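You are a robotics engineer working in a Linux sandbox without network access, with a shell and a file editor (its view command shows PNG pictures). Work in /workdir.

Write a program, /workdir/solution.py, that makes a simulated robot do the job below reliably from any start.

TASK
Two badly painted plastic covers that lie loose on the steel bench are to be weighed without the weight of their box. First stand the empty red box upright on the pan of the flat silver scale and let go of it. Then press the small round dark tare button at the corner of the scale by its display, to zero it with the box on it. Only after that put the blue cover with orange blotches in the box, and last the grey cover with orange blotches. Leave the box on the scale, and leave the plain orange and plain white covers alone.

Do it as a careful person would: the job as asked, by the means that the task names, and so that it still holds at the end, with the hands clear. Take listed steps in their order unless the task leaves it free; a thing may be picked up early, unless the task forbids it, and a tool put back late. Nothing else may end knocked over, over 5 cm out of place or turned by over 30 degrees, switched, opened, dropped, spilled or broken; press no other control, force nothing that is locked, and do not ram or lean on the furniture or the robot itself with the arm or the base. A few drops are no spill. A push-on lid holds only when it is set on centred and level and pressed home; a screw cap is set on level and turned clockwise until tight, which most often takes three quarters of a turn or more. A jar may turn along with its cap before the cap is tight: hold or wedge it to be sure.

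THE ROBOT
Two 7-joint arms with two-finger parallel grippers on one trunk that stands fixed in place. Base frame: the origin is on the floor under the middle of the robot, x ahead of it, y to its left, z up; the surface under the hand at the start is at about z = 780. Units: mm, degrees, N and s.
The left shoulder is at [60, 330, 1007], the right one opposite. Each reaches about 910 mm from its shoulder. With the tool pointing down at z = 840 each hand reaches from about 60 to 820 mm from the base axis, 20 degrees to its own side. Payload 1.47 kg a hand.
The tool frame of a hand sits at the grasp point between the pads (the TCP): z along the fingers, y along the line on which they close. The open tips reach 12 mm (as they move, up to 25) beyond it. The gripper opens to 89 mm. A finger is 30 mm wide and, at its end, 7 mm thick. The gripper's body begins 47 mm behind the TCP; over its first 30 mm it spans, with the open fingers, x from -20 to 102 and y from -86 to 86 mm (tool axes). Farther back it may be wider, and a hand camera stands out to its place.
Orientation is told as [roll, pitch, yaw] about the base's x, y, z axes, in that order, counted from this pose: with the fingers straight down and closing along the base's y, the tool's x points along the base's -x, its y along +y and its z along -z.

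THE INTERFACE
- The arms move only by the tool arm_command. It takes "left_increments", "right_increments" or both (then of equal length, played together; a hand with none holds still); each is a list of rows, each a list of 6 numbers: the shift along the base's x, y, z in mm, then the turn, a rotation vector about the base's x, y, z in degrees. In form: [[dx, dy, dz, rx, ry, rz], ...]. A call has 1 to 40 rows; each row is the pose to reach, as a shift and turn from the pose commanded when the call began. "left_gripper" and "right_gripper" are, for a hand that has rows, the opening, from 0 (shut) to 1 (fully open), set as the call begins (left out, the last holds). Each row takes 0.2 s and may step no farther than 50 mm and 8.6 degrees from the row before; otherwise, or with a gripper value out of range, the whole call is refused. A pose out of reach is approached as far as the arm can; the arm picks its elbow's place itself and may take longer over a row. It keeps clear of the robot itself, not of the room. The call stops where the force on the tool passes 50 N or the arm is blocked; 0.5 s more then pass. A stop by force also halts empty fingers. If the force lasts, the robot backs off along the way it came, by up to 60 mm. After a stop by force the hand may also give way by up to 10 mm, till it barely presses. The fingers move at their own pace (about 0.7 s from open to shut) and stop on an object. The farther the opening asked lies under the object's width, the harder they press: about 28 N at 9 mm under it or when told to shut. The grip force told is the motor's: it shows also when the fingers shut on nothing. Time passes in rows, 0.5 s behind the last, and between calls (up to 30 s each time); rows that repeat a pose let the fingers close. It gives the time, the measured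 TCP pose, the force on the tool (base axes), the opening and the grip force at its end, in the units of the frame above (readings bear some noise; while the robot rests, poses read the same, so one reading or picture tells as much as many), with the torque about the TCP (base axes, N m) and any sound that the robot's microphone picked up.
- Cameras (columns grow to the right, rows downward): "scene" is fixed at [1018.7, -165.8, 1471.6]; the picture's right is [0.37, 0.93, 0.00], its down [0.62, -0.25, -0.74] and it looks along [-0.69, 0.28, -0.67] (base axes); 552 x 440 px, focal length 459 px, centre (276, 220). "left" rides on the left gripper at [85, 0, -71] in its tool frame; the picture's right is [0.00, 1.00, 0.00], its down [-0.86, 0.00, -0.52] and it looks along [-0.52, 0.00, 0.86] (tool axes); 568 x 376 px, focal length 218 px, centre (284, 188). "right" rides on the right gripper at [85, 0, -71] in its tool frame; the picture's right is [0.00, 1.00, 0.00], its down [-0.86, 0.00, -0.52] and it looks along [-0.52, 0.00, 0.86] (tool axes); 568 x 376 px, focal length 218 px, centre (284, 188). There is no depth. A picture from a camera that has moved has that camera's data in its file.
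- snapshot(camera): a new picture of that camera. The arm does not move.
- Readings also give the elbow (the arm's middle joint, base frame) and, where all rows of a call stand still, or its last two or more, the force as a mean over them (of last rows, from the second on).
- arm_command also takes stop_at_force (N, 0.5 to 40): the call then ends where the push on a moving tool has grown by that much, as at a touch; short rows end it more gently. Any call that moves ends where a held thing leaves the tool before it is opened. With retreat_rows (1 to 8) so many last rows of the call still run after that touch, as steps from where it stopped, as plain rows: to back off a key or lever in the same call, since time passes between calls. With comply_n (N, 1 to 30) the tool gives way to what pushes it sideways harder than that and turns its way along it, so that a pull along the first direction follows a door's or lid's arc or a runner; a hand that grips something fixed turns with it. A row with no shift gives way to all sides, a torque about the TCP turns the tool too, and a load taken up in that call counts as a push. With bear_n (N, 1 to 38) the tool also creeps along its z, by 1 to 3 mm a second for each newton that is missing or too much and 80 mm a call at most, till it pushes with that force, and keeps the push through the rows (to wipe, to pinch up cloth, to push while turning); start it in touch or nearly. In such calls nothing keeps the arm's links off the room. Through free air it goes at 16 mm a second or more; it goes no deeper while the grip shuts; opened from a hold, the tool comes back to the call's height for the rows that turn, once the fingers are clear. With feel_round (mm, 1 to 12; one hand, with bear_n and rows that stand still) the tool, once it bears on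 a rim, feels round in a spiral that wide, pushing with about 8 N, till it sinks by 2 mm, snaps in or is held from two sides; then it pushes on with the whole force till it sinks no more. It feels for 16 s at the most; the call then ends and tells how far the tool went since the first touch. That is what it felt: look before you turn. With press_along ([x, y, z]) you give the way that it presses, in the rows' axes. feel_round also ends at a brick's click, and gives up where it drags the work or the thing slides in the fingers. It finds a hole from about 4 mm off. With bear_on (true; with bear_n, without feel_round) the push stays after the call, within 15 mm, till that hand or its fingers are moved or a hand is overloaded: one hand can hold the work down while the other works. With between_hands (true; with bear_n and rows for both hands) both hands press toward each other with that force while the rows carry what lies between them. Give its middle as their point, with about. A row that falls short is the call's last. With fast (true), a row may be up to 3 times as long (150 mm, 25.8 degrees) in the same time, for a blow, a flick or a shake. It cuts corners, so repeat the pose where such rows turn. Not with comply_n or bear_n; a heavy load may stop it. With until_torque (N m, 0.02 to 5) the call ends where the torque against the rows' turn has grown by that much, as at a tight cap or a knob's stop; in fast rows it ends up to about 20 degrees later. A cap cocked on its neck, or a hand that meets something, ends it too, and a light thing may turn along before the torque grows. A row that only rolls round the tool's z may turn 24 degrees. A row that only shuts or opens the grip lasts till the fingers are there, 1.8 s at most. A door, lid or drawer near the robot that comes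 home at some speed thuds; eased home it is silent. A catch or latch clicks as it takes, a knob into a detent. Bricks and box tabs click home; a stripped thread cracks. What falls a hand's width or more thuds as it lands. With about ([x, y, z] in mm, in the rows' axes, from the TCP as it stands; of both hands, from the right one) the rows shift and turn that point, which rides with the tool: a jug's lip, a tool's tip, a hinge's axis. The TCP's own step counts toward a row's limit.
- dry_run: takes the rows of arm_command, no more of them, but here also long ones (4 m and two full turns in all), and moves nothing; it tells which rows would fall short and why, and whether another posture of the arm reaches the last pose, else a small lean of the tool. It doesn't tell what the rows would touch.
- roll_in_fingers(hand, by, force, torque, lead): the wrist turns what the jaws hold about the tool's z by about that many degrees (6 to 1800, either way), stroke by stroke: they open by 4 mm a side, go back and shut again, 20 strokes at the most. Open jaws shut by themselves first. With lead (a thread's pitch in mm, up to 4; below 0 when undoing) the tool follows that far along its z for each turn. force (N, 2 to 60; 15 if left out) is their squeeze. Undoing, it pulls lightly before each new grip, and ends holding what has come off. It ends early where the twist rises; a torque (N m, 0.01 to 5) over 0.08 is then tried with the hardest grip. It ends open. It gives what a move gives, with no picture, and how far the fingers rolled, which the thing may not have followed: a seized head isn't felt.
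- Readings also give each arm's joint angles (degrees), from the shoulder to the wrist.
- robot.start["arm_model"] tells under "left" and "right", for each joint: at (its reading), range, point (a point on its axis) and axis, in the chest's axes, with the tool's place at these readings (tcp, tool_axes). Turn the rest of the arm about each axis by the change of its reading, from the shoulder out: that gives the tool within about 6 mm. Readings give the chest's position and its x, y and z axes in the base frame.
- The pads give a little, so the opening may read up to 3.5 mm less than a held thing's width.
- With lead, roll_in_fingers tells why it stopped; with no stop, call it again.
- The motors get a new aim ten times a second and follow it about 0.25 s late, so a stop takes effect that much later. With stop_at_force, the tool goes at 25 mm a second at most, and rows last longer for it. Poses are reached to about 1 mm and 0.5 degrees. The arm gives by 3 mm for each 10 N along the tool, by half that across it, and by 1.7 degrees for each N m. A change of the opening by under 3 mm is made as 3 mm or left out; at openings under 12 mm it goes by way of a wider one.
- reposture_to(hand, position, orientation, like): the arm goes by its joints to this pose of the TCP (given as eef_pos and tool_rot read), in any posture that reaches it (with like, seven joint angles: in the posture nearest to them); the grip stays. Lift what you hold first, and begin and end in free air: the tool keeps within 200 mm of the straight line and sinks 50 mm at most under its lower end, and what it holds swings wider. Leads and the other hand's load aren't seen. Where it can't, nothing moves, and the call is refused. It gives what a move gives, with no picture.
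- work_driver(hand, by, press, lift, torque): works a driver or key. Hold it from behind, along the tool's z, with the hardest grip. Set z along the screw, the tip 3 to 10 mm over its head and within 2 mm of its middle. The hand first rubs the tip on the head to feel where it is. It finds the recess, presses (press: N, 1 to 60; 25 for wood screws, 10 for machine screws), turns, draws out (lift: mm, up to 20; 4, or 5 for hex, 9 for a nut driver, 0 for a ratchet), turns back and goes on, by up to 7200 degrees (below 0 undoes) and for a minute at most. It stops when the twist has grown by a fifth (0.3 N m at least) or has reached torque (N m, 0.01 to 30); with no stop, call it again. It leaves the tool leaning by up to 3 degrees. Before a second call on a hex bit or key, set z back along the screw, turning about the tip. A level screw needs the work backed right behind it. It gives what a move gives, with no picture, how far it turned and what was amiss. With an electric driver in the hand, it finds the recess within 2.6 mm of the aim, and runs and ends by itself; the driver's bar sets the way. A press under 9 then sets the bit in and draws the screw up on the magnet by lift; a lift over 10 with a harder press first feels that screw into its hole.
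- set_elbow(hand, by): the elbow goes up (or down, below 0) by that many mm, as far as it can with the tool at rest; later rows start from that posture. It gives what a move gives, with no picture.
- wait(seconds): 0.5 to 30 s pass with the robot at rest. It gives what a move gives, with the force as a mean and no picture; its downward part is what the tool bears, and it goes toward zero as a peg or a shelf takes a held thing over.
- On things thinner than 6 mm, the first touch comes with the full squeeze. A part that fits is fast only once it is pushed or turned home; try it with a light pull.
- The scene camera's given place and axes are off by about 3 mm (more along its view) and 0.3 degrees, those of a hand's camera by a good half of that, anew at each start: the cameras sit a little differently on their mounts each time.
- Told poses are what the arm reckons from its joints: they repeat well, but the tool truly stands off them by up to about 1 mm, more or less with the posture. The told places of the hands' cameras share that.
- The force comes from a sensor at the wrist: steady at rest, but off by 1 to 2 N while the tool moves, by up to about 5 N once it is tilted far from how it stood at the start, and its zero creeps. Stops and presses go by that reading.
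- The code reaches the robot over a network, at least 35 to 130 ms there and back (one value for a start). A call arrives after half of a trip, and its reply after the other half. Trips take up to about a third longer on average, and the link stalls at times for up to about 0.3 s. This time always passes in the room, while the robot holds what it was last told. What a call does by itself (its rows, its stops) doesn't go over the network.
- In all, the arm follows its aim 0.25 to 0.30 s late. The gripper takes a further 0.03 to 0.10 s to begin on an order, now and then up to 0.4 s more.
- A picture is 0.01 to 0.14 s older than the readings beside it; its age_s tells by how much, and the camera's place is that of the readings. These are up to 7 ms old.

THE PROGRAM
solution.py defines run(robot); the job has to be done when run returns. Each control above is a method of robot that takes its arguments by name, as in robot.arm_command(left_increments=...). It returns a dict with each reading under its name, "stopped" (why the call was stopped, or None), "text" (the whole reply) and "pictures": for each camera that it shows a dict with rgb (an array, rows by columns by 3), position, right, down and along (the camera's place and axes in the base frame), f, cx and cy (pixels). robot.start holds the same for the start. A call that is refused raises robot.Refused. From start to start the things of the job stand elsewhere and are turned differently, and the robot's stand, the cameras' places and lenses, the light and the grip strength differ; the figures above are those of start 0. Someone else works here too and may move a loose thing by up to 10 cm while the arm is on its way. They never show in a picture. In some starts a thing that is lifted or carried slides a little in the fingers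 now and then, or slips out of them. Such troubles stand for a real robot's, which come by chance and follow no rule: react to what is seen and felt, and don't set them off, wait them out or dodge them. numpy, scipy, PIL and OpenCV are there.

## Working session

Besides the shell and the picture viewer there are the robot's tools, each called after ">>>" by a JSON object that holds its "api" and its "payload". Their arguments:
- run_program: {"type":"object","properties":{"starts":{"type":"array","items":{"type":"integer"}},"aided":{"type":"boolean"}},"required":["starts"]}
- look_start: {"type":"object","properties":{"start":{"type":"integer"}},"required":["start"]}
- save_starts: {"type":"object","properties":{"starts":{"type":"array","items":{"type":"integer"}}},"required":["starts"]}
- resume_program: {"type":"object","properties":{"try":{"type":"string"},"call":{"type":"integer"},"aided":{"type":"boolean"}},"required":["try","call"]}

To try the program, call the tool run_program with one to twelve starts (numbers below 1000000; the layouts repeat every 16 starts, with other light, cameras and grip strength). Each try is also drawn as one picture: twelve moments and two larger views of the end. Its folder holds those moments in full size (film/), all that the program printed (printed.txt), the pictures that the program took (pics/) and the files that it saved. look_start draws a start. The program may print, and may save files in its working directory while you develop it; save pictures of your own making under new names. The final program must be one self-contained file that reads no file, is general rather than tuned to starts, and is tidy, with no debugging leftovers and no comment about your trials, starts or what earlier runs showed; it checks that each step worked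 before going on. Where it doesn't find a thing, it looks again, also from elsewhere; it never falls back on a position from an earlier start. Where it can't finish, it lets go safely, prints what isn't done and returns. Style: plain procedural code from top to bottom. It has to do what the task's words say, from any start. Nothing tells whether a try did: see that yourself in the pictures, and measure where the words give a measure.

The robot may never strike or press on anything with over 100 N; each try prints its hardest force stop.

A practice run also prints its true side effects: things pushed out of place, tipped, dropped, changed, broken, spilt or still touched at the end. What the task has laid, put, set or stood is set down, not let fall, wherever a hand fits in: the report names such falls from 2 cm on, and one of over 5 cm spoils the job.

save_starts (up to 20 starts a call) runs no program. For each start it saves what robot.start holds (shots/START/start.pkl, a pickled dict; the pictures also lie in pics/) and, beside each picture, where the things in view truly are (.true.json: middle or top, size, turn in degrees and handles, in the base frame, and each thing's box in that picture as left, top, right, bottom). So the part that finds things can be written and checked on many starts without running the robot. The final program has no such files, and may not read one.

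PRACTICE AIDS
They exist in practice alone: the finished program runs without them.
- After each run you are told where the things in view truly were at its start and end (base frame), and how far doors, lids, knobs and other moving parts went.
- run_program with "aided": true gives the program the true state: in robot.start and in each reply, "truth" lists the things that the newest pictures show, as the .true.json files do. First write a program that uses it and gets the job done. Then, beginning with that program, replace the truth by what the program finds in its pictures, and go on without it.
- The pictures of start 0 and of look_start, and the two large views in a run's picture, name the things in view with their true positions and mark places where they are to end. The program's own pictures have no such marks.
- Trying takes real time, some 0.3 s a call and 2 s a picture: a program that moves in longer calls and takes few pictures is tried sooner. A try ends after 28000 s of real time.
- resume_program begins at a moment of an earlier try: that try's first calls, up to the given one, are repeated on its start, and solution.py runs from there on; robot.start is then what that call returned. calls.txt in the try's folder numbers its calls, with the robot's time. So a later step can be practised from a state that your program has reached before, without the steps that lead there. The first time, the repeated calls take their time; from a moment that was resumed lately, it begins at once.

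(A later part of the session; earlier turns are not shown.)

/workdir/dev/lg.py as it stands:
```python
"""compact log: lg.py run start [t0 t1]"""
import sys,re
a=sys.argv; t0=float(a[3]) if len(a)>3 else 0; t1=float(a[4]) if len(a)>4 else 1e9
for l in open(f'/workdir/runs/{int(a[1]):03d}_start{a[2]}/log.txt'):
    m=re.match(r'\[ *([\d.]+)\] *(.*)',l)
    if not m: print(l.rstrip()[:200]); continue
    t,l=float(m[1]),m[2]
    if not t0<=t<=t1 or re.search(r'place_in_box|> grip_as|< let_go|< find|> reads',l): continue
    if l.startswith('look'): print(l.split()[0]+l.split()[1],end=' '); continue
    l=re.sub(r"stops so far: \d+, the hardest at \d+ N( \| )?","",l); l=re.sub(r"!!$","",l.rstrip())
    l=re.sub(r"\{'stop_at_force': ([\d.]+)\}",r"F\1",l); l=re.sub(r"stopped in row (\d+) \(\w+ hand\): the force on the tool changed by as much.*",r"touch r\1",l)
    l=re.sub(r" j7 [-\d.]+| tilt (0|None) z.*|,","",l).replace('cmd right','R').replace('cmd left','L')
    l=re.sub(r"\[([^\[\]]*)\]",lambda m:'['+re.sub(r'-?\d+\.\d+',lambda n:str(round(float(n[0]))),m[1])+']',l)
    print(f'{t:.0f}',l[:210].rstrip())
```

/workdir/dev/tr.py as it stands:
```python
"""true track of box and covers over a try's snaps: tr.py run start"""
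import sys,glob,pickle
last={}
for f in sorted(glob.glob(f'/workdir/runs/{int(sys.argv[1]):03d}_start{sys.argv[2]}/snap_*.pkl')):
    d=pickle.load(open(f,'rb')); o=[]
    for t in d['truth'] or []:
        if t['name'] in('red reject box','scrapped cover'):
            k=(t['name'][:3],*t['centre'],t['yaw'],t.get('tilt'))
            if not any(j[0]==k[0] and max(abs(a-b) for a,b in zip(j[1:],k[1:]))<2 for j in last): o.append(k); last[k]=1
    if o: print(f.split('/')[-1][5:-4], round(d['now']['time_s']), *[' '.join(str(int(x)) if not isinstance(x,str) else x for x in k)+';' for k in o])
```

>>> {"api": "run_program", "payload": {"starts": [26,27,28,29,30,31,32,33,34,35,36,37], "aided": true}}

```text
start 26: the program ran to its end; ended at 194 s after 130 calls; force stops 0; side effects: none; picture: runs/013_start26/film.png
truly, at the start (base frame, mm): red reject box middle [434.0, 43.0, 807.0], turned 24.0 degrees; parts scale pan top [578.0, -190.0, 798.0], turned -90.0 degrees; parts scale tare button middle [474.0, -245.0, 799.0], slid to -0.0 (shut 0.0, open 2.0); scrapped cover middle [394.0, 190.0, 795.0], turned -174.0 degrees; scrapped cover middle [274.0, 111.0, 795.0], turned -32.0 degrees; parts scale middle [560.0, -190.0, 789.0], turned -90.0 degrees; tray ticket middle [500.0, -400.0, 780.0], turned -86.0 degrees; loose bench cover middle [485.0, 230.0, 795.0], turned -10.0 degrees; rubber stamp middle [620.0, -360.0, 819.0], turned -90.0 degrees; zero button middle [759.0, -269.0, 952.0], slid to -0.0 (shut 0.0, open 5.0); stop button middle [759.0, -211.0, 891.0], slid to -0.0 (shut 0.0, open 5.0); start button middle [760.0, -154.0, 891.0], slid to -0.0 (shut 0.0, open 5.0); speed dial middle [755.0, -279.0, 873.0], turned to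 0.0 degrees (shut -90.0, open 90.0); loose bench cover middle [555.0, 280.0, 795.0], turned -85.0 degrees; loose bench cover middle [480.0, 350.0, 795.0], turned -65.0 degrees; emergency stop middle [739.0, -309.0, 828.0], slid to 0.0 (shut 0.0, open 8.0)
truly, at the end (base frame, mm): red reject box middle [577.0, -193.0, 825.0], turned 90.0 degrees; parts scale pan top [578.0, -190.0, 798.0], turned -90.0 degrees; parts scale tare button middle [474.0, -245.0, 799.0], slid to -0.0 (shut 0.0, open 2.0); scrapped cover middle [557.0, -212.0, 817.0], turned 160.0 degrees; scrapped cover middle [411.0, 47.0, 795.0], turned -10.0 degrees; tray ticket middle [500.0, -400.0, 780.0], turned -86.0 degrees; marker pen middle [520.0, -530.0, 789.0], turned -20.0 degrees; loose bench cover middle [485.0, 470.0, 795.0], turned -96.0 degrees; rubber stamp middle [620.0, -360.0, 819.0], turned -90.0 degrees; loose bench cover middle [480.0, 350.0, 795.0], turned -65.0 degrees; parts scale middle [560.0, -190.0, 789.0], turned -90.0 degrees; masking tape middle [520.0, -660.0, 792.0], turned -90.0 degrees; loose bench cover middle [560.0, 500.0, 795.0], turned -82.0 degrees; ink pad middle [675.0, -468.0, 788.0], turned -90.0 degrees; loose bench cover middle [565.0, 390.0, 795.0], turned -104.0 degrees
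truly, parts that move: parts scale tare button slides from 0 (shut) to 2 (open) mm: -0 at the start, -0 to 1.2 on the way, -0 at the end; zero button slides from 0 (shut) to 5 (open) mm: -0 at the start, -0 to -0 on the way, -0 at the end; stop button slides from 0 (shut) to 5 (open) mm: -0 at the start, -0 to -0 on the way, -0 at the end; start button slides from 0 (shut) to 5 (open) mm: -0 at the start, -0 to -0 on the way, -0 at the end; speed dial turns from -90 (shut) to 90 (open) degrees: 0 at the start, 0 to 0 on the way, 0 at the end; emergency stop slides from 0 (shut) to 8 (open) mm: 0 at the start, 0 to 0 on the way, 0 at the end; main switch turns from 0 (shut) to 90 (open) degrees: 90 at the start, 90 to 90 on the way, 90 at the end
Stopped: the grey cover can't be picked up. Not done: put the grey cover in the box.

start 27: the program ran to its end; ended at 132 s after 75 calls; force stops 0; side effects: none; picture: runs/013_start27/film.png
truly, at the start (base frame, mm): red reject box middle [489.0, 119.0, 807.0], turned 169.0 degrees; parts scale pan top [578.0, -140.0, 798.0], turned -90.0 degrees; parts scale tare button middle [474.0, -195.0, 799.0], slid to -0.0 (shut 0.0, open 2.0); scrapped cover middle [418.0, 250.0, 795.0], turned -95.0 degrees; scrapped cover middle [248.0, 151.0, 795.0], turned 135.0 degrees; loose bench cover middle [485.0, 280.0, 795.0], turned -10.0 degrees; loose bench cover middle [480.0, 400.0, 795.0], turned -65.0 degrees; loose bench cover middle [555.0, 330.0, 795.0], turned -85.0 degrees; parts scale middle [560.0, -140.0, 789.0], turned -90.0 degrees; loose bench cover middle [565.0, 440.0, 795.0], turned -104.0 degrees; unpainted cover middle [655.0, 130.0, 799.0], turned -92.0 degrees; loose bench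 cover middle [485.0, 520.0, 795.0], turned -96.0 degrees
truly, at the end (base frame, mm): red reject box middle [578.0, -140.0, 825.0], turned 91.0 degrees; parts scale pan top [578.0, -140.0, 798.0], turned -90.0 degrees; parts scale tare button middle [474.0, -195.0, 799.0], slid to -0.0 (shut 0.0, open 2.0); scrapped cover middle [565.0, -156.0, 817.0], turned -19.0 degrees; scrapped cover middle [577.0, -105.0, 817.0], turned 161.0 degrees; tray ticket middle [500.0, -350.0, 780.0], turned -86.0 degrees; marker pen middle [520.0, -480.0, 789.0], turned -20.0 degrees; loose bench cover middle [485.0, 520.0, 795.0], turned -96.0 degrees; loose bench cover middle [480.0, 400.0, 795.0], turned -65.0 degrees; masking tape middle [520.0, -610.0, 792.0], turned -90.0 degrees; rubber stamp middle [620.0, -310.0, 819.0], turned -90.0 degrees; loose bench cover middle [560.0, 550.0, 795.0], turned -82.0 degrees; ink pad middle [675.0, -418.0, 788.0], turned -90.0 degrees; loose bench cover middle [565.0, 440.0, 795.0], turned -104.0 degrees; parts scale middle [560.0, -140.0, 789.0], turned -90.0 degrees; loose bench cover middle [485.0, 280.0, 795.0], turned -10.0 degrees
truly, parts that move: parts scale tare button slides from 0 (shut) to 2 (open) mm: -0 at the start, -0 to 1.5 on the way, -0 at the end; stop button slides from 0 (shut) to 5 (open) mm: -0 at the start, -0 to -0 on the way, -0 at the end; zero button slides from 0 (shut) to 5 (open) mm: -0 at the start, -0 to -0 on the way, -0 at the end; speed dial turns from -90 (shut) to 90 (open) degrees: 0 at the start, 0 to 0 on the way, 0 at the end; start button slides from 0 (shut) to 5 (open) mm: -0 at the start, -0 to -0 on the way, -0 at the end; emergency stop slides from 0 (shut) to 8 (open) mm: 0 at the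 start, 0 to 0 on the way, 0 at the end; main switch turns from 0 (shut) to 90 (open) degrees: 90 at the start, 90 to 90 on the way, 90 at the end
Done: the box stands on the tared scale with both covers in it.

start 28: the program ran to its end; ended at 133 s after 73 calls; force stops 0; side effects: none; picture: runs/013_start28/film.png
truly, at the start (base frame, mm): red reject box middle [500.0, 70.0, 807.0], turned -90.0 degrees; parts scale pan top [628.0, -140.0, 798.0], turned -90.0 degrees; parts scale tare button middle [524.0, -195.0, 799.0], slid to -0.0 (shut 0.0, open 2.0); scrapped cover middle [460.0, 239.0, 795.0], turned 83.0 degrees; scrapped cover middle [258.0, 109.0, 795.0], turned 68.0 degrees; parts scale middle [610.0, -140.0, 789.0], turned -90.0 degrees; tray ticket middle [550.0, -350.0, 780.0], turned -86.0 degrees; loose bench cover middle [535.0, 280.0, 795.0], turned -10.0 degrees
truly, at the end (base frame, mm): red reject box middle [629.0, -137.0, 825.0], turned -90.0 degrees; parts scale pan top [628.0, -140.0, 798.0], turned -90.0 degrees; parts scale tare button middle [524.0, -195.0, 799.0], slid to -0.0 (shut 0.0, open 2.0); scrapped cover middle [633.0, -163.0, 817.0], turned 160.0 degrees; scrapped cover middle [645.0, -108.0, 817.0], turned 145.0 degrees; tray ticket middle [550.0, -350.0, 780.0], turned -86.0 degrees; marker pen middle [570.0, -480.0, 789.0], turned -20.0 degrees; loose bench cover middle [535.0, 520.0, 795.0], turned -96.0 degrees; masking tape middle [570.0, -610.0, 792.0], turned -90.0 degrees; loose bench cover middle [530.0, 400.0, 795.0], turned -65.0 degrees; rubber stamp middle [670.0, -310.0, 819.0], turned -90.0 degrees
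truly, parts that move: parts scale tare button slides from 0 (shut) to 2 (open) mm: -0 at the start, -0 to 2 on the way, -0 at the end; stop button slides from 0 (shut) to 5 (open) mm: -0 at the start, -0 to -0 on the way, -0 at the end; speed dial turns from -90 (shut) to 90 (open) degrees: 0 at the start, 0 to 0 on the way, 0 at the end; start button slides from 0 (shut) to 5 (open) mm: -0 at the start, -0 to -0 on the way, -0 at the end; emergency stop slides from 0 (shut) to 8 (open) mm: 0 at the start, 0 to 0 on the way, 0 at the end; main switch turns from 0 (shut) to 90 (open) degrees: 90 at the start, 90 to 90 on the way, 90 at the end
Done: the box stands on the tared scale with both covers in it.

start 29: the program ran to its end; ended at 131 s after 74 calls; force stops 0; side effects: none; picture: runs/013_start29/film.png
truly, at the start (base frame, mm): red reject box middle [534.0, 139.0, 807.0], turned -21.0 degrees; parts scale pan top [628.0, -90.0, 798.0], turned -90.0 degrees; parts scale tare button middle [524.0, -145.0, 799.0], slid to -0.0 (shut 0.0, open 2.0); scrapped cover middle [356.0, 126.0, 795.0], turned -41.0 degrees; scrapped cover middle [269.0, 98.0, 795.0], turned 39.0 degrees; parts scale middle [610.0, -90.0, 789.0], turned -90.0 degrees; loose bench cover middle [535.0, 330.0, 795.0], turned -10.0 degrees; tray ticket middle [550.0, -300.0, 780.0], turned -86.0 degrees; rubber stamp middle [670.0, -260.0, 819.0], turned -90.0 degrees; loose bench cover middle [605.0, 380.0, 795.0], turned -85.0 degrees; loose bench cover middle [530.0, 450.0, 795.0], turned -65.0 degrees; stop button middle [810.0, -111.0, 891.0], slid to -0.0 (shut 0.0, open 5.0); start button middle [810.0, -54.0, 891.0], slid to -0.0 (shut 0.0, open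 5.0); speed dial middle [805.0, -179.0, 873.0], turned to 0.0 degrees (shut -90.0, open 90.0); unpainted cover middle [705.0, 180.0, 799.0], turned -92.0 degrees; emergency stop middle [789.0, -209.0, 828.0], slid to 0.0 (shut 0.0, open 8.0)
truly, at the end (base frame, mm): red reject box middle [630.0, -84.0, 825.0], turned -89.0 degrees; parts scale pan top [628.0, -90.0, 798.0], turned -90.0 degrees; parts scale tare button middle [524.0, -145.0, 799.0], slid to -0.0 (shut 0.0, open 2.0); scrapped cover middle [635.0, -109.0, 817.0], turned -19.0 degrees; scrapped cover middle [637.0, -39.0, 838.0], turned 117.0 degrees; marker pen middle [570.0, -430.0, 789.0], turned -20.0 degrees; tray ticket middle [550.0, -300.0, 780.0], turned -86.0 degrees; masking tape middle [570.0, -560.0, 792.0], turned -90.0 degrees; loose bench cover middle [530.0, 450.0, 795.0], turned -65.0 degrees; loose bench cover middle [535.0, 570.0, 795.0], turned -96.0 degrees; loose bench cover middle [535.0, 330.0, 795.0], turned -10.0 degrees
truly, parts that move: parts scale tare button slides from 0 (shut) to 2 (open) mm: -0 at the start, -0 to 2 on the way, -0 at the end; stop button slides from 0 (shut) to 5 (open) mm: -0 at the start, -0 to -0 on the way, -0 at the end; start button slides from 0 (shut) to 5 (open) mm: -0 at the start, -0 to -0 on the way, -0 at the end; speed dial turns from -90 (shut) to 90 (open) degrees: 0 at the start, 0 to 0 on the way, 0 at the end; emergency stop slides from 0 (shut) to 8 (open) mm: 0 at the start, 0 to 0 on the way, 0 at the end; main switch turns from 0 (shut) to 90 (open) degrees: 90 at the start, 90 to 90 on the way, 90 at the end
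Done: the box stands on the tared scale with both covers in it.

start 30: the program ran to its end; ended at 135 s after 73 calls; force stops 0; side effects: none; picture: runs/013_start30/film.png
truly, at the start (base frame, mm): red reject box middle [521.0, 155.0, 807.0], turned 81.0 degrees; parts scale pan top [578.0, -140.0, 798.0], turned -90.0 degrees; parts scale tare button middle [474.0, -195.0, 799.0], slid to -0.0 (shut 0.0, open 2.0); scrapped cover middle [402.0, 224.0, 795.0], turned 105.0 degrees; scrapped cover middle [305.0, 88.0, 795.0], turned -132.0 degrees; loose bench cover middle [485.0, 280.0, 795.0], turned -10.0 degrees; loose bench cover middle [555.0, 330.0, 795.0], turned -85.0 degrees; parts scale middle [560.0, -140.0, 789.0], turned -90.0 degrees; loose bench cover middle [480.0, 400.0, 795.0], turned -65.0 degrees; unpainted cover middle [655.0, 130.0, 799.0], turned -92.0 degrees; loose bench cover middle [565.0, 440.0, 795.0], turned -104.0 degrees; tray ticket middle [500.0, -350.0, 780.0], turned -86.0 degrees; rubber stamp middle [620.0, -310.0, 819.0], turned -90.0 degrees; unpainted cover middle [657.0, 50.0, 799.0], turned -92.0 degrees; zero button middle [759.0, -219.0, 952.0], slid to -0.0 (shut 0.0, open 5.0); loose bench cover middle [485.0, 520.0, 795.0], turned -96.0 degrees
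truly, at the end (base frame, mm): red reject box middle [578.0, -137.0, 825.0], turned 91.0 degrees; parts scale pan top [578.0, -140.0, 798.0], turned -90.0 degrees; parts scale tare button middle [474.0, -195.0, 799.0], slid to -0.0 (shut 0.0, open 2.0); scrapped cover middle [580.0, -163.0, 817.0], turned 161.0 degrees; scrapped cover middle [586.0, -108.0, 817.0], turned -34.0 degrees; tray ticket middle [500.0, -350.0, 780.0], turned -86.0 degrees; marker pen middle [520.0, -480.0, 789.0], turned -20.0 degrees; loose bench cover middle [485.0, 520.0, 795.0], turned -96.0 degrees; loose bench cover middle [480.0, 400.0, 795.0], turned -65.0 degrees; masking tape middle [520.0, -610.0, 792.0], turned -90.0 degrees; rubber stamp middle [620.0, -310.0, 819.0], turned -90.0 degrees; loose bench cover middle [560.0, 550.0, 795.0], turned -82.0 degrees; ink pad middle [675.0, -418.0, 788.0], turned -90.0 degrees; loose bench cover middle [565.0, 440.0, 795.0], turned -104.0 degrees; parts scale middle [560.0, -140.0, 789.0], turned -90.0 degrees; loose bench cover middle [485.0, 280.0, 795.0], turned -10.0 degrees
truly, parts that move: parts scale tare button slides from 0 (shut) to 2 (open) mm: -0 at the start, -0 to 1.2 on the way, -0 at the end; zero button slides from 0 (shut) to 5 (open) mm: -0 at the start, -0 to -0 on the way, -0 at the end; start button slides from 0 (shut) to 5 (open) mm: -0 at the start, -0 to -0 on the way, -0 at the end; stop button slides from 0 (shut) to 5 (open) mm: -0 at the start, -0 to -0 on the way, -0 at the end; speed dial turns from -90 (shut) to 90 (open) degrees: 0 at the start, 0 to 0 on the way, 0 at the end; emergency stop slides from 0 (shut) to 8 (open) mm: 0 at the start, 0 to 0 on the way, 0 at the end; main switch turns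 from 0 (shut) to 90 (open) degrees: 90 at the start, 90 to 90 on the way, 90 at the end
Done: the box stands on the tared scale with both covers in it.

start 31: the program ran to its end; ended at 158 s after 94 calls; force stops 0; side effects: none; picture: runs/013_start31/film.png
truly, at the start (base frame, mm): red reject box middle [505.0, -6.0, 807.0], turned 10.0 degrees; parts scale pan top [578.0, -190.0, 798.0], turned -90.0 degrees; parts scale tare button middle [474.0, -245.0, 799.0], slid to -0.0 (shut 0.0, open 2.0); scrapped cover middle [363.0, 166.0, 795.0], turned 134.0 degrees; scrapped cover middle [258.0, 50.0, 795.0], turned 103.0 degrees; parts scale middle [560.0, -190.0, 789.0], turned -90.0 degrees; loose bench cover middle [485.0, 230.0, 795.0], turned -10.0 degrees; tray ticket middle [500.0, -400.0, 780.0], turned -86.0 degrees; rubber stamp middle [620.0, -360.0, 819.0], turned -90.0 degrees; zero button middle [759.0, -269.0, 952.0], slid to -0.0 (shut 0.0, open 5.0); loose bench cover middle [555.0, 280.0, 795.0], turned -85.0 degrees; stop button middle [759.0, -211.0, 891.0], slid to -0.0 (shut 0.0, open 5.0); loose bench cover middle [480.0, 350.0, 795.0], turned -65.0 degrees; start button middle [760.0, -154.0, 891.0], slid to -0.0 (shut 0.0, open 5.0); unpainted cover middle [655.0, 80.0, 799.0], turned -92.0 degrees; speed dial middle [755.0, -279.0, 873.0], turned to 0.0 degrees (shut -90.0, open 90.0)
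truly, at the end (base frame, mm): red reject box middle [582.0, -190.0, 825.0], turned 90.0 degrees; parts scale pan top [578.0, -190.0, 798.0], turned -90.0 degrees; parts scale tare button middle [474.0, -246.0, 799.0], slid to -0.0 (shut 0.0, open 2.0); scrapped cover middle [583.0, -210.0, 817.0], turned 160.0 degrees; scrapped cover middle [584.0, -158.0, 817.0], turned 159.0 degrees; tray ticket middle [500.0, -400.0, 780.0], turned -86.0 degrees; marker pen middle [520.0, -530.0, 789.0], turned -20.0 degrees; loose bench cover middle [485.0, 470.0, 795.0], turned -96.0 degrees; rubber stamp middle [620.0, -360.0, 819.0], turned -90.0 degrees; loose bench cover middle [480.0, 350.0, 795.0], turned -65.0 degrees; parts scale middle [560.0, -190.0, 789.0], turned -90.0 degrees; masking tape middle [520.0, -660.0, 792.0], turned -90.0 degrees; loose bench cover middle [560.0, 500.0, 795.0], turned -82.0 degrees; ink pad middle [675.0, -468.0, 788.0], turned -90.0 degrees; loose bench cover middle [565.0, 390.0, 795.0], turned -104.0 degrees
truly, parts that move: parts scale tare button slides from 0 (shut) to 2 (open) mm: -0 at the start, -0 to 1.5 on the way, -0 at the end; zero button slides from 0 (shut) to 5 (open) mm: -0 at the start, -0 to -0 on the way, -0 at the end; stop button slides from 0 (shut) to 5 (open) mm: -0 at the start, -0 to -0 on the way, -0 at the end; start button slides from 0 (shut) to 5 (open) mm: -0 at the start, -0 to -0 on the way, -0 at the end; speed dial turns from -90 (shut) to 90 (open) degrees: 0 at the start, 0 to 0 on the way, 0 at the end; emergency stop slides from 0 (shut) to 8 (open) mm: 0 at the start, 0 to 0 on the way, 0 at the end; main switch turns from 0 (shut) to 90 (open) degrees: 90 at the start, 90 to 90 on the way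, 90 at the end
Done: the box stands on the tared scale with both covers in it.

start 32: the program ran to its end; ended at 160 s after 78 calls; force stops 0; side effects: none; picture: runs/013_start32/film.png
truly, at the start (base frame, mm): red reject box middle [510.0, 104.0, 807.0], turned 180.0 degrees; parts scale pan top [578.0, -90.0, 798.0], turned -90.0 degrees; parts scale tare button middle [474.0, -145.0, 799.0], slid to -0.0 (shut 0.0, open 2.0); scrapped cover middle [351.0, 271.0, 795.0], turned 87.0 degrees; scrapped cover middle [243.0, 245.0, 795.0], turned 149.0 degrees; parts scale middle [560.0, -90.0, 789.0], turned -90.0 degrees; loose bench cover middle [485.0, 330.0, 795.0], turned -10.0 degrees; loose bench cover middle [480.0, 450.0, 795.0], turned -65.0 degrees; loose bench cover middle [555.0, 380.0, 795.0], turned -85.0 degrees; zero button middle [760.0, -169.0, 952.0], slid to -0.0 (shut 0.0, open 5.0); tray ticket middle [500.0, -300.0, 780.0], turned -86.0 degrees; start button middle [760.0, -54.0, 891.0], slid to -0.0 (shut 0.0, open 5.0); unpainted cover middle [657.0, 100.0, 799.0], turned -92.0 degrees; rubber stamp middle [620.0, -260.0, 819.0], turned -90.0 degrees; stop button middle [760.0, -111.0, 891.0], slid to -0.0 (shut 0.0, open 5.0)
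truly, at the end (base frame, mm): red reject box middle [578.0, -86.0, 825.0], turned 91.0 degrees; parts scale pan top [578.0, -90.0, 798.0], turned -90.0 degrees; parts scale tare button middle [474.0, -145.0, 799.0], slid to -0.0 (shut 0.0, open 2.0); scrapped cover middle [583.0, -108.0, 817.0], turned 161.0 degrees; scrapped cover middle [586.0, -51.0, 817.0], turned -64.0 degrees; marker pen middle [520.0, -430.0, 789.0], turned -20.0 degrees; tray ticket middle [500.0, -300.0, 780.0], turned -86.0 degrees; masking tape middle [520.0, -560.0, 792.0], turned -90.0 degrees; loose bench cover middle [485.0, 570.0, 795.0], turned -96.0 degrees; loose bench cover middle [480.0, 450.0, 795.0], turned -65.0 degrees; rubber stamp middle [620.0, -260.0, 819.0], turned -90.0 degrees; loose bench cover middle [485.0, 330.0, 795.0], turned -10.0 degrees; loose bench cover middle [565.0, 490.0, 795.0], turned -104.0 degrees; loose bench cover middle [560.0, 600.0, 795.0], turned -82.0 degrees; ink pad middle [675.0, -368.0, 788.0], turned -90.0 degrees; loose bench cover middle [555.0, 380.0, 795.0], turned -85.0 degrees
truly, parts that move: parts scale tare button slides from 0 (shut) to 2 (open) mm: -0 at the start, -0 to 2 on the way, -0 at the end; zero button slides from 0 (shut) to 5 (open) mm: -0 at the start, -0 to -0 on the way, -0 at the end; start button slides from 0 (shut) to 5 (open) mm: -0 at the start, -0 to -0 on the way, -0 at the end; stop button slides from 0 (shut) to 5 (open) mm: -0 at the start, -0 to -0 on the way, -0 at the end; speed dial turns from -90 (shut) to 90 (open) degrees: 0 at the start, 0 to 0 on the way, 0 at the end; emergency stop slides from 0 (shut) to 8 (open) mm: 0 at the start, 0 to 0 on the way, 0 at the end; main switch turns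 from 0 (shut) to 90 (open) degrees: 90 at the start, 90 to 90 on the way, 90 at the end
Done: the box stands on the tared scale with both covers in it.

start 33: the program ran to its end; ended at 137 s after 73 calls; force stops 0; side effects: none; picture: runs/013_start33/film.png
truly, at the start (base frame, mm): red reject box middle [558.0, 53.0, 807.0], turned 178.0 degrees; parts scale pan top [628.0, -140.0, 798.0], turned -90.0 degrees; parts scale tare button middle [524.0, -195.0, 799.0], slid to -0.0 (shut 0.0, open 2.0); scrapped cover middle [477.0, 222.0, 795.0], turned 169.0 degrees; scrapped cover middle [292.0, 24.0, 795.0], turned 84.0 degrees; tray ticket middle [550.0, -350.0, 780.0], turned -86.0 degrees; parts scale middle [610.0, -140.0, 789.0], turned -90.0 degrees; loose bench cover middle [535.0, 280.0, 795.0], turned -10.0 degrees; rubber stamp middle [670.0, -310.0, 819.0], turned -90.0 degrees; zero button middle [809.0, -219.0, 952.0], slid to -0.0 (shut 0.0, open 5.0); marker pen middle [570.0, -480.0, 789.0], turned -20.0 degrees
truly, at the end (base frame, mm): red reject box middle [624.0, -143.0, 825.0], turned -89.0 degrees; parts scale pan top [628.0, -140.0, 798.0], turned -90.0 degrees; parts scale tare button middle [524.0, -195.0, 799.0], slid to -0.0 (shut 0.0, open 2.0); scrapped cover middle [606.0, -165.0, 817.0], turned 161.0 degrees; scrapped cover middle [627.0, -113.0, 817.0], turned 131.0 degrees; tray ticket middle [550.0, -350.0, 780.0], turned -86.0 degrees; marker pen middle [570.0, -480.0, 789.0], turned -20.0 degrees; loose bench cover middle [535.0, 520.0, 795.0], turned -96.0 degrees; masking tape middle [570.0, -610.0, 792.0], turned -90.0 degrees; loose bench cover middle [530.0, 400.0, 795.0],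 turned -65.0 degrees; rubber stamp middle [670.0, -310.0, 819.0], turned -90.0 degrees
truly, parts that move: parts scale tare button slides from 0 (shut) to 2 (open) mm: -0 at the start, -0 to 1.5 on the way, -0 at the end; zero button slides from 0 (shut) to 5 (open) mm: -0 at the start, -0 to -0 on the way, -0 at the end; stop button slides from 0 (shut) to 5 (open) mm: -0 at the start, -0 to -0 on the way, -0 at the end; speed dial turns from -90 (shut) to 90 (open) degrees: 0 at the start, 0 to 0 on the way, 0 at the end; start button slides from 0 (shut) to 5 (open) mm: -0 at the start, -0 to -0 on the way, -0 at the end; emergency stop slides from 0 (shut) to 8 (open) mm: 0 at the start, 0 to 0 on the way, 0 at the end; main switch turns from 0 (shut) to 90 (open) degrees: 90 at the start, 90 to 90 on the way, 90 at the end
Done: the box stands on the tared scale with both covers in it.

start 34: the program ran to its end; ended at 198 s after 104 calls; force stops 0; side effects: none; picture: runs/013_start34/film.png
truly, at the start (base frame, mm): red reject box middle [529.0, 114.0, 807.0], turned 32.0 degrees; parts scale pan top [678.0, -90.0, 798.0], turned -90.0 degrees; parts scale tare button middle [574.0, -145.0, 799.0], slid to -0.0 (shut 0.0, open 2.0); scrapped cover middle [666.0, 147.0, 795.0], turned 90.0 degrees; scrapped cover middle [356.0, 30.0, 795.0], turned 37.0 degrees; loose bench cover middle [585.0, 330.0, 795.0], turned -10.0 degrees; tray ticket middle [600.0, -300.0, 780.0], turned -86.0 degrees; parts scale middle [660.0, -90.0, 789.0], turned -90.0 degrees
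truly, at the end (base frame, mm): red reject box middle [678.0, -88.0, 825.0], turned -89.0 degrees; parts scale pan top [678.0, -90.0, 798.0], turned -90.0 degrees; parts scale tare button middle [574.0, -145.0, 799.0], slid to -0.0 (shut 0.0, open 2.0); scrapped cover middle [661.0, -107.0, 817.0], turned 160.0 degrees; scrapped cover middle [680.0, -56.0, 817.0], turned 145.0 degrees; marker pen middle [620.0, -430.0, 789.0], turned -20.0 degrees; tray ticket middle [600.0, -300.0, 780.0], turned -86.0 degrees; masking tape middle [620.0, -560.0, 792.0], turned -90.0 degrees; loose bench cover middle [580.0, 450.0, 795.0], turned -65.0 degrees; loose bench cover middle [585.0, 570.0, 795.0], turned -96.0 degrees
truly, parts that move: parts scale tare button slides from 0 (shut) to 2 (open) mm: -0 at the start, -0 to 2 on the way, -0 at the end; stop button slides from 0 (shut) to 5 (open) mm: -0 at the start, -0 to -0 on the way, -0 at the end; zero button slides from 0 (shut) to 5 (open) mm: -0 at the start, -0 to -0 on the way, -0 at the end; speed dial turns from -90 (shut) to 90 (open) degrees: 0 at the start, 0 to 0 on the way, 0 at the end; start button slides from 0 (shut) to 5 (open) mm: -0 at the start, -0 to -0 on the way, -0 at the end; emergency stop slides from 0 (shut) to 8 (open) mm: 0 at the start, 0 to 0 on the way, 0 at the end; main switch turns from 0 (shut) to 90 (open) degrees: 90 at the start, 90 to 90 on the way, 90 at the end
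Done: the box stands on the tared scale with both covers in it.

start 35: the program ran to its end; ended at 135 s after 73 calls; force stops 0; side effects: none; picture: runs/013_start35/film.png
truly, at the start (base frame, mm): red reject box middle [532.0, 52.0, 807.0], turned -157.0 degrees; parts scale pan top [628.0, -140.0, 798.0], turned -90.0 degrees; parts scale tare button middle [524.0, -195.0, 799.0], slid to -0.0 (shut 0.0, open 2.0); scrapped cover middle [492.0, 206.0, 795.0], turned -66.0 degrees; scrapped cover middle [301.0, 152.0, 795.0], turned -115.0 degrees; loose bench cover middle [535.0, 280.0, 795.0], turned -10.0 degrees; loose bench cover middle [530.0, 400.0, 795.0], turned -65.0 degrees; loose bench cover middle [605.0, 330.0, 795.0], turned -85.0 degrees; parts scale middle [610.0, -140.0, 789.0], turned -90.0 degrees; unpainted cover middle [705.0, 130.0, 799.0], turned -92.0 degrees; loose bench cover middle [615.0, 440.0, 795.0], turned -104.0 degrees; loose bench cover middle [535.0, 520.0, 795.0], turned -96.0 degrees; unpainted cover middle [707.0, 50.0, 799.0], turned -92.0 degrees; tray ticket middle [550.0, -350.0, 780.0], turned -86.0 degrees; yellow blanks box middle [735.0, 90.0, 807.0], turned -90.0 degrees; unpainted cover middle [761.0, 130.0, 799.0], turned -87.0 degrees
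truly, at the end (base frame, mm): red reject box middle [628.0, -139.0, 825.0], turned -89.0 degrees; parts scale pan top [628.0, -140.0, 798.0], turned -90.0 degrees; parts scale tare button middle [524.0, -195.0, 799.0], slid to -0.0 (shut 0.0, open 2.0); scrapped cover middle [630.0, -164.0, 817.0], turned -19.0 degrees; scrapped cover middle [640.0, -109.0, 817.0], turned -34.0 degrees; tray ticket middle [550.0, -350.0, 780.0], turned -86.0 degrees; marker pen middle [570.0, -480.0, 789.0], turned -20.0 degrees; loose bench cover middle [535.0, 520.0, 795.0], turned -96.0 degrees; masking tape middle [570.0, -610.0, 792.0], turned -90.0 degrees; loose bench cover middle [530.0, 400.0, 795.0], turned -65.0 degrees; rubber stamp middle [670.0, -310.0, 819.0], turned -90.0 degrees
truly, parts that move: parts scale tare button slides from 0 (shut) to 2 (open) mm: -0 at the start, -0 to 2 on the way, -0 at the end; stop button slides from 0 (shut) to 5 (open) mm: -0 at the start, -0 to -0 on the way, -0 at the end; zero button slides from 0 (shut) to 5 (open) mm: -0 at the start, -0 to -0 on the way, -0 at the end; speed dial turns from -90 (shut) to 90 (open) degrees: 0 at the start, 0 to 0 on the way, 0 at the end; start button slides from 0 (shut) to 5 (open) mm: -0 at the start, -0 to -0 on the way, -0 at the end; emergency stop slides from 0 (shut) to 8 (open) mm: 0 at the start, 0 to 0 on the way, 0 at the end; main switch turns from 0 (shut) to 90 (open) degrees: 90 at the start, 90 to 90 on the way, 90 at the end
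Done: the box stands on the tared scale with both covers in it.

start 36: the program ran to its end; ended at 133 s after 73 calls; force stops 0; side effects: none; picture: runs/013_start36/film.png
truly, at the start (base frame, mm): red reject box middle [612.0, 3.0, 807.0], turned 92.0 degrees; parts scale pan top [678.0, -190.0, 798.0], turned -90.0 degrees; parts scale tare button middle [574.0, -245.0, 799.0], slid to -0.0 (shut 0.0, open 2.0); scrapped cover middle [547.0, 135.0, 795.0], turned 145.0 degrees; scrapped cover middle [305.0, 50.0, 795.0], turned -133.0 degrees; loose bench cover middle [585.0, 230.0, 795.0], turned -10.0 degrees; loose bench cover middle [655.0, 280.0, 795.0], turned -85.0 degrees; loose bench cover middle [580.0, 350.0, 795.0], turned -65.0 degrees; parts scale middle [660.0, -190.0, 789.0], turned -90.0 degrees; unpainted cover middle [755.0, 80.0, 799.0], turned -92.0 degrees; tray ticket middle [600.0, -400.0, 780.0], turned -86.0 degrees; unpainted cover middle [757.0, 0.0, 799.0], turned -92.0 degrees; yellow blanks box middle [785.0, 40.0, 807.0], turned -90.0 degrees; loose bench cover middle [665.0, 390.0, 795.0], turned -104.0 degrees; unpainted cover middle [811.0, 80.0, 799.0], turned -87.0 degrees; rubber stamp middle [720.0, -360.0, 819.0], turned -90.0 degrees
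truly, at the end (base frame, mm): red reject box middle [674.0, -195.0, 825.0], turned 90.0 degrees; parts scale pan top [678.0, -190.0, 798.0], turned -90.0 degrees; parts scale tare button middle [574.0, -245.0, 799.0], slid to -0.0 (shut 0.0, open 2.0); scrapped cover middle [676.0, -217.0, 817.0], turned 160.0 degrees; scrapped cover middle [684.0, -166.0, 817.0], turned -35.0 degrees; tray ticket middle [600.0, -400.0, 780.0], turned -86.0 degrees; marker pen middle [620.0, -530.0, 789.0], turned -20.0 degrees; loose bench cover middle [585.0, 470.0, 795.0], turned -96.0 degrees
truly, parts that move: parts scale tare button slides from 0 (shut) to 2 (open) mm: -0 at the start, -0 to 2 on the way, -0 at the end; stop button slides from 0 (shut) to 5 (open) mm: -0 at the start, -0 to -0 on the way, -0 at the end; speed dial turns from -90 (shut) to 90 (open) degrees: 0 at the start, 0 to 0 on the way, 0 at the end; start button slides from 0 (shut) to 5 (open) mm: -0 at the start, -0 to -0 on the way, -0 at the end; emergency stop slides from 0 (shut) to 8 (open) mm: 0 at the start, 0 to 0 on the way, 0 at the end; main switch turns from 0 (shut) to 90 (open) degrees: 90 at the start, 90 to 90 on the way, 90 at the end
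Done: the box stands on the tared scale with both covers in it.

start 37: the program ran to its end; ended at 136 s after 73 calls; force stops 0; side effects: none; picture: runs/013_start37/film.png
truly, at the start (base frame, mm): red reject box middle [573.0, 128.0, 807.0], turned 85.0 degrees; parts scale pan top [628.0, -140.0, 798.0], turned -90.0 degrees; parts scale tare button middle [524.0, -195.0, 799.0], slid to -0.0 (shut 0.0, open 2.0); scrapped cover middle [355.0, 286.0, 795.0], turned 11.0 degrees; scrapped cover middle [281.0, 109.0, 795.0], turned -50.0 degrees; loose bench cover middle [535.0, 280.0, 795.0], turned -10.0 degrees; parts scale middle [610.0, -140.0, 789.0], turned -90.0 degrees; loose bench cover middle [530.0, 400.0, 795.0], turned -65.0 degrees; loose bench cover middle [605.0, 330.0, 795.0], turned -85.0 degrees; tray ticket middle [550.0, -350.0, 780.0], turned -86.0 degrees; rubber stamp middle [670.0, -310.0, 819.0], turned -90.0 degrees; zero button middle [809.0, -219.0, 952.0], slid to -0.0 (shut 0.0, open 5.0); unpainted cover middle [705.0, 130.0, 799.0], turned -92.0 degrees; loose bench cover middle [615.0, 440.0, 795.0], turned -104.0 degrees; stop button middle [810.0, -161.0, 891.0], slid to -0.0 (shut 0.0, open 5.0); start button middle [810.0, -104.0, 891.0], slid to -0.0 (shut 0.0, open 5.0)
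truly, at the end (base frame, mm): red reject box middle [629.0, -142.0, 825.0], turned 91.0 degrees; parts scale pan top [628.0, -140.0, 798.0], turned -90.0 degrees; parts scale tare button middle [524.0, -195.0, 799.0], slid to -0.0 (shut 0.0, open 2.0); scrapped cover middle [631.0, -161.0, 817.0], turned -19.0 degrees; scrapped cover middle [634.0, -102.0, 817.0], turned -64.0 degrees; tray ticket middle [550.0, -350.0, 780.0], turned -86.0 degrees; marker pen middle [570.0, -480.0, 789.0], turned -20.0 degrees; loose bench cover middle [535.0, 520.0, 795.0], turned -96.0 degrees; loose bench cover middle [530.0, 400.0, 795.0], turned -65.0 degrees; masking tape middle [570.0, -610.0, 792.0], turned -90.0 degrees; rubber stamp middle [670.0, -310.0, 819.0], turned -90.0 degrees
truly, parts that move: parts scale tare button slides from 0 (shut) to 2 (open) mm: -0 at the start, -0 to 2 on the way, -0 at the end; zero button slides from 0 (shut) to 5 (open) mm: -0 at the start, -0 to -0 on the way, -0 at the end; stop button slides from 0 (shut) to 5 (open) mm: -0 at the start, -0 to -0 on the way, -0 at the end; start button slides from 0 (shut) to 5 (open) mm: -0 at the start, -0 to -0 on the way, -0 at the end; speed dial turns from -90 (shut) to 90 (open) degrees: 0 at the start, 0 to 0 on the way, 0 at the end; emergency stop slides from 0 (shut) to 8 (open) mm: 0 at the start, 0 to 0 on the way, 0 at the end; main switch turns from 0 (shut) to 90 (open) degrees: 90 at the start, 90 to 90 on the way, 90 at the end
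Done: the box stands on the tared scale with both covers in it.
```

```bash
cd /workdir && python3 dev/sm.py 13; python3 dev/lg.py 13 26 100 200 | cut -c1-220 | head -120
```

```text
013_start26 | 109:"stopped in row 10 (right hand): the held thing left the tool; the commanded pose is now the measured one", 109:put_down_here right grey, 113:no-grey, 121:no-grey, 121:pickfail, 123:no-grey, 132:no-grey, 132:pickfail, 143:no-grey, 143:pickfail, 146:no-grey, 146:pickfail, 148:no-grey, 158:no-grey, 158:pickfail, 166:no-grey, 176:no-grey, 176:pickfail, 184:no-grey, 113:tilt scr 180, 115:tilt scr 180, 118:tilt scr 180, 121:tilt scr 180, 123:tilt scr 180, 128:tilt scr 180, 132:tilt scr 180, 141:tilt scr 180, 143:tilt scr 180, 144:tilt scr 180, 146:tilt scr 180, 148:tilt scr 180, 153:tilt scr 180, 158:tilt scr 180, 166:tilt scr 180, 171:tilt scr 180, 176:tilt scr 180, 184:tilt scr 180, 189:tilt scr 180
013_start27 | 
013_start28 | 
013_start29 | 63:err-blue 9.5/2.5, 127:err-grey 13.9/-36.0, 127:tilt scr 45
013_start30 | 
013_start31 | 74:"stopped in row 4 (right hand): the held thing left the tool; the commanded pose is now the measured one", 74:put_down_here right blue, 89:pickfail, 77:tilt scr 144, 79:tilt scr 144, 84:tilt scr 144, 90:tilt scr 144, 91:tilt scr 144, 98:tilt scr 144, 106:tilt scr 146, 121:tilt scr 144, 124:tilt scr 144, 130:tilt scr 144, 140:tilt scr 144, 155:tilt scr 144
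013_start32 | 
013_start33 | 
013_start34 | 17:no-box, 17:pickfail, 83:"left hand out of reach, approached as far as the arm can: row 22 (row 22: the arm is stretched; short by 13.0 mm and 1.0 degrees)", 84:"left hand out of reach, approached as far as the arm can: row 1 (row 1: the arm is stretched; short by 21.0 mm and 2.0 degrees)", 85:"left hand out of reach, approached as far as the arm can: row 1 (row 1: the arm is stretched; short by 7.0 mm and 0.0 degrees)", 85:aside left blue
013_start35 | 
013_start36 | 
013_start37 | 
103 R 19 [272 113 810 -31] w 53.7 gf 0.0 Fz 0.4 F4
look16 103 see grey [273 112 780 149] err 1.3 1.0
105 R 4 [272 113 810 -31] w 24.8 gf 17.2 Fz 0.4
105 < pick_up [[0 0 30 180] 'arr(96 2)']
106 R 3 [272 113 858 -31] w 24.8 gf 16.8 Fz -0.2
109 R 15 [408 -7 858 -44] w 20.0 gf 0.1 Fz 0.1  !!stopped in row 10 (right hand): the held thing left the tool; the commanded pose is now the measured one
109 > put_down_here right grey
111 R 6 [408 -7 965 -44] w 20.0 gf 0.1 Fz 0.1
113 R 4 [408 -7 965 -44] w 88.8 gf 0.0 Fz 0.0
113 > find grey right
look17 look18 113 see grey NOT SEEN
115 R 8 [409 -7 975 -2] w 88.8 gf 0.0 Fz -0.1
look19 look20 115 see grey [408 51 780 -9] err 5.1 1.0 tilt 180 z [780 811]
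115 < put_down_here None
115 > check_box
118 R 8 [554 -182 963 -20] w 88.8 gf 0.1 Fz -0.1
look21 118 see box [577 -191 798 90] err 2.1 0.0
118 see scale [576 -189 798 0] err 2.6 0.0
118 see blue [554 -210 802 -22] err 3.3 -2.0
118 < check_box ['blue']
118 > pick_up right grey []
121 R 10 [407 52 896 -9] w 54.0 gf 0.1 Fz 0.3
look22 121 see grey NOT SEEN
121 < pick_up None
121 > find grey
look23 look24 121 see grey NOT SEEN
123 R 3 [409 51 974 3] w 88.8 gf 0.1 Fz -0.2
look25 look26 123 see grey NOT SEEN
128 R 20 [408 51 975 -102] w 88.8 gf 0.0 Fz -0.1
look27 look28 128 see grey [411 47 780 -6] err 0.4 3.5 tilt 180 z [780 811]
128 > pick_up right grey []
132 R 16 [412 46 894 173] w 54.0 gf 0.1 Fz 0.3
look29 132 see grey NOT SEEN
132 < pick_up None
132 > find grey
look30 look31 132 see grey NOT SEEN
140 R 30 [411 47 964 -25] w 88.8 gf 0.0 Fz 0.1
141 R 5 [410 47 976 2] w 88.8 gf 0.1 Fz 0.2
look32 look33 141 see grey [417 53 780 170] err 8.7 -0.5 tilt 180 z [780 811]
141 > pick_up right grey []
143 R 3 [418 53 895 -10] w 54.0 gf 0.1 Fz 0.3
look34 143 see grey NOT SEEN
143 < pick_up None
143 > find grey
look35 look36 143 see grey NOT SEEN
144 R 3 [417 53 974 2] w 88.8 gf 0.0 Fz -0.2
look37 look38 144 see grey [417 53 780 170] err 8.7 -0.5 tilt 180 z [780 811]
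144 > pick_up right grey []
146 R 3 [416 54 895 -10] w 54.0 gf 0.1 Fz 0.4
look39 146 see grey NOT SEEN
146 < pick_up None
146 > find grey
look40 look41 146 see grey NOT SEEN
148 R 3 [416 53 976 2] w 88.8 gf 0.1 Fz 0.3
look42 look43 148 see grey NOT SEEN
153 R 20 [417 53 975 -103] w 88.8 gf 0.0 Fz 0.1
look44 look45 153 see grey [410 46 780 -8] err 1.3 2.5 tilt 180 z [780 811]
153 > pick_up right grey []
158 R 16 [410 47 895 173] w 54.0 gf 0.0 Fz 0.2
look46 158 see grey NOT SEEN
158 < pick_up None
158 > find grey
look47 look48 158 see grey NOT SEEN
165 R 30 [410 46 964 -25] w 88.8 gf 0.1 Fz -0.1
166 R 5 [410 46 975 2] w 88.8 gf 0.1 Fz 0.0
look49 look50 166 see grey NOT SEEN
171 R 20 [410 46 975 -103] w 88.8 gf 0.0 Fz -0.1
look51 look52 171 see grey [410 47 780 -6] err 0.6 3.5 tilt 180 z [780 811]
171 > pick_up right grey []
176 R 16 [410 47 895 174] w 54.0 gf 0.0 Fz 0.0
look53 176 see grey NOT SEEN
176 < pick_up None
176 > find grey
look54 look55 176 see grey NOT SEEN
183 R 30 [411 47 964 -25] w 88.8 gf 0.0 Fz 0.3
184 R 5 [410 46 975 2] w 88.8 gf 0.0 Fz -0.1
look56 look57 184 see grey NOT SEEN
189 R 20 [411 47 975 -103] w 88.8 gf 0.1 Fz 0.1
look58 look59 189 see grey [410 47 780 -7] err 0.6 3.0 tilt 180 z [780 811]
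194 R 16 [320 -400 1060 -165] w 88.8 gf 0.0 Fz 0.2
```

```bash
cd /workdir && python3 dev/lg.py 13 29 95 140 | cut -c1-260; python3 dev/tr.py 13 29
```

```text
96 R 1 [269 99 894 -141] w 54.1 gf 0.1 Fz 0.0
look15 96 see grey [270 100 780 38] err 1.9 -0.5
97 R 1 [270 100 883 -141] w 54.1 gf 0.0 Fz 0.0
101 R 19 [269 99 810 -142] w 54.1 gf 0.1 Fz 0.0 F4
look16 101 see grey [272 102 780 39] err 5.0 0.0
103 R 4 [269 99 810 -142] w 24.8 gf 16.8 Fz 0.1
103 < pick_up [[0 0 30 180] 'arr(96 2)']
104 R 3 [270 99 858 -142] w 24.8 gf 16.7 Fz -0.3
109 R 20 [498 7 858 -34] w 24.8 gf 16.2 Fz -0.1
110 R 4 [497 7 914 -34] w 24.8 gf 17.0 Fz -0.2
113 R 9 [643 -52 913 -34] w 24.8 gf 16.6 Fz 0.1
look17 113 < grip_as_seen [17 0 30 180]
113 see box [631 -83 798 91] err 1.5 0.0
116 R 9 [633 -28 913 -79] w 24.8 gf 16.6 Fz -0.1
116 > let_go right grey 824.2
119 R 30 [633 -28 884 -79] w 24.8 gf 16.5 Fz 0.5 F2.5 !!touch r15
121 R 24 [633 -28 883 -79] w 24.4 gf 16.5 Fz 0.7 F4.0 !!touch r3
122 R 4 [633 -28 883 -79] w 38.0 gf 0.1 Fz 0.0
124 R 4 [633 -28 953 -79] w 38.0 gf 0.0 Fz -0.3
124 > check_box
127 R 13 [606 -78 963 -12] w 88.8 gf 0.1 Fz -0.2
look18 127 see box [632 -83 798 91] err 1.8 0.0
127 see scale [629 -87 798 0] err 3.5 0.0
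127 see blue [632 -106 802 -197] err 4.5 2.0
127 see grey [650 -33 802 81] err 13.9 -36.0 tilt 45 z [802 875]
127 < check_box ['blue' 'grey']
131 R 15 [320 -400 1060 -55] w 88.8 gf 0.1 Fz -0.2
001_look_at_scale_right 7 red 534 139 807 -21 0; scr 356 126 795 -41 0; scr 269 98 795 39 0;
004_carry_box_to_pan_right 23 red 628 -89 860 -91 0;
005_check_box_right 36 red 630 -84 825 -89 0;
012_carry_cover_to_box_right 74 scr 636 -108 899 -19 1;
013_check_box_right 89 scr 635 -109 817 -19 0;
017_carry_cover_to_box_right 113 scr 644 -53 898 146 1;
018_check_box_right 127 scr 637 -39 838 117 45;
```

```bash
cd /workdir && cat dev/show.py && python3 dev/show.py 13/29/16 13/29/17 13/29/18 13/26/22 13/26/25 13/26/27
```

```text
"""show.py [-m] run/start/n ... : crops with truth (green) and sightings (cyan)"""
import sys; sys.path.insert(0,'/workdir/dev')
from snap import *
def path(a):
    r,s,n=a.split('/'); return glob.glob(f'/workdir/runs/{int(r):03d}_start{s}/snap_{int(n):03d}_*.pkl')[0]
if __name__=='__main__':
    ims=[]; mk='-m' in sys.argv
    for a in [a for a in sys.argv[1:] if a!='-m']:
        d,v=loadf(path(a))
        for m in ((False,True) if mk else (False,)):
            im=overlay(d,v,1,m)
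            for k in ('blue','grey','box'):
                for p,_ in M.spot(v,k): draw(im,v,M.BOX_SHAPE if k=='box' else M.COVER_SHAPE,p,(0,255,255))
            if im.shape[0]>376: im=im[64:]
            im=cv2.copyMakeBorder(im,0,376-im.shape[0],0,568-im.shape[1],0); cv2.putText(im,f"{a} {d['who']}",(4,14),0,.5,(255,255,0),1); ims.append(im)
    c=2 if len(ims)<5 or mk else 3
    while len(ims)%c: ims.append(0*ims[0])
    cv2.imwrite('/workdir/view/s.png', np.vstack([np.hstack(ims[i:i+c]) for i in range(0,len(ims),c)])[...,::-1])
```

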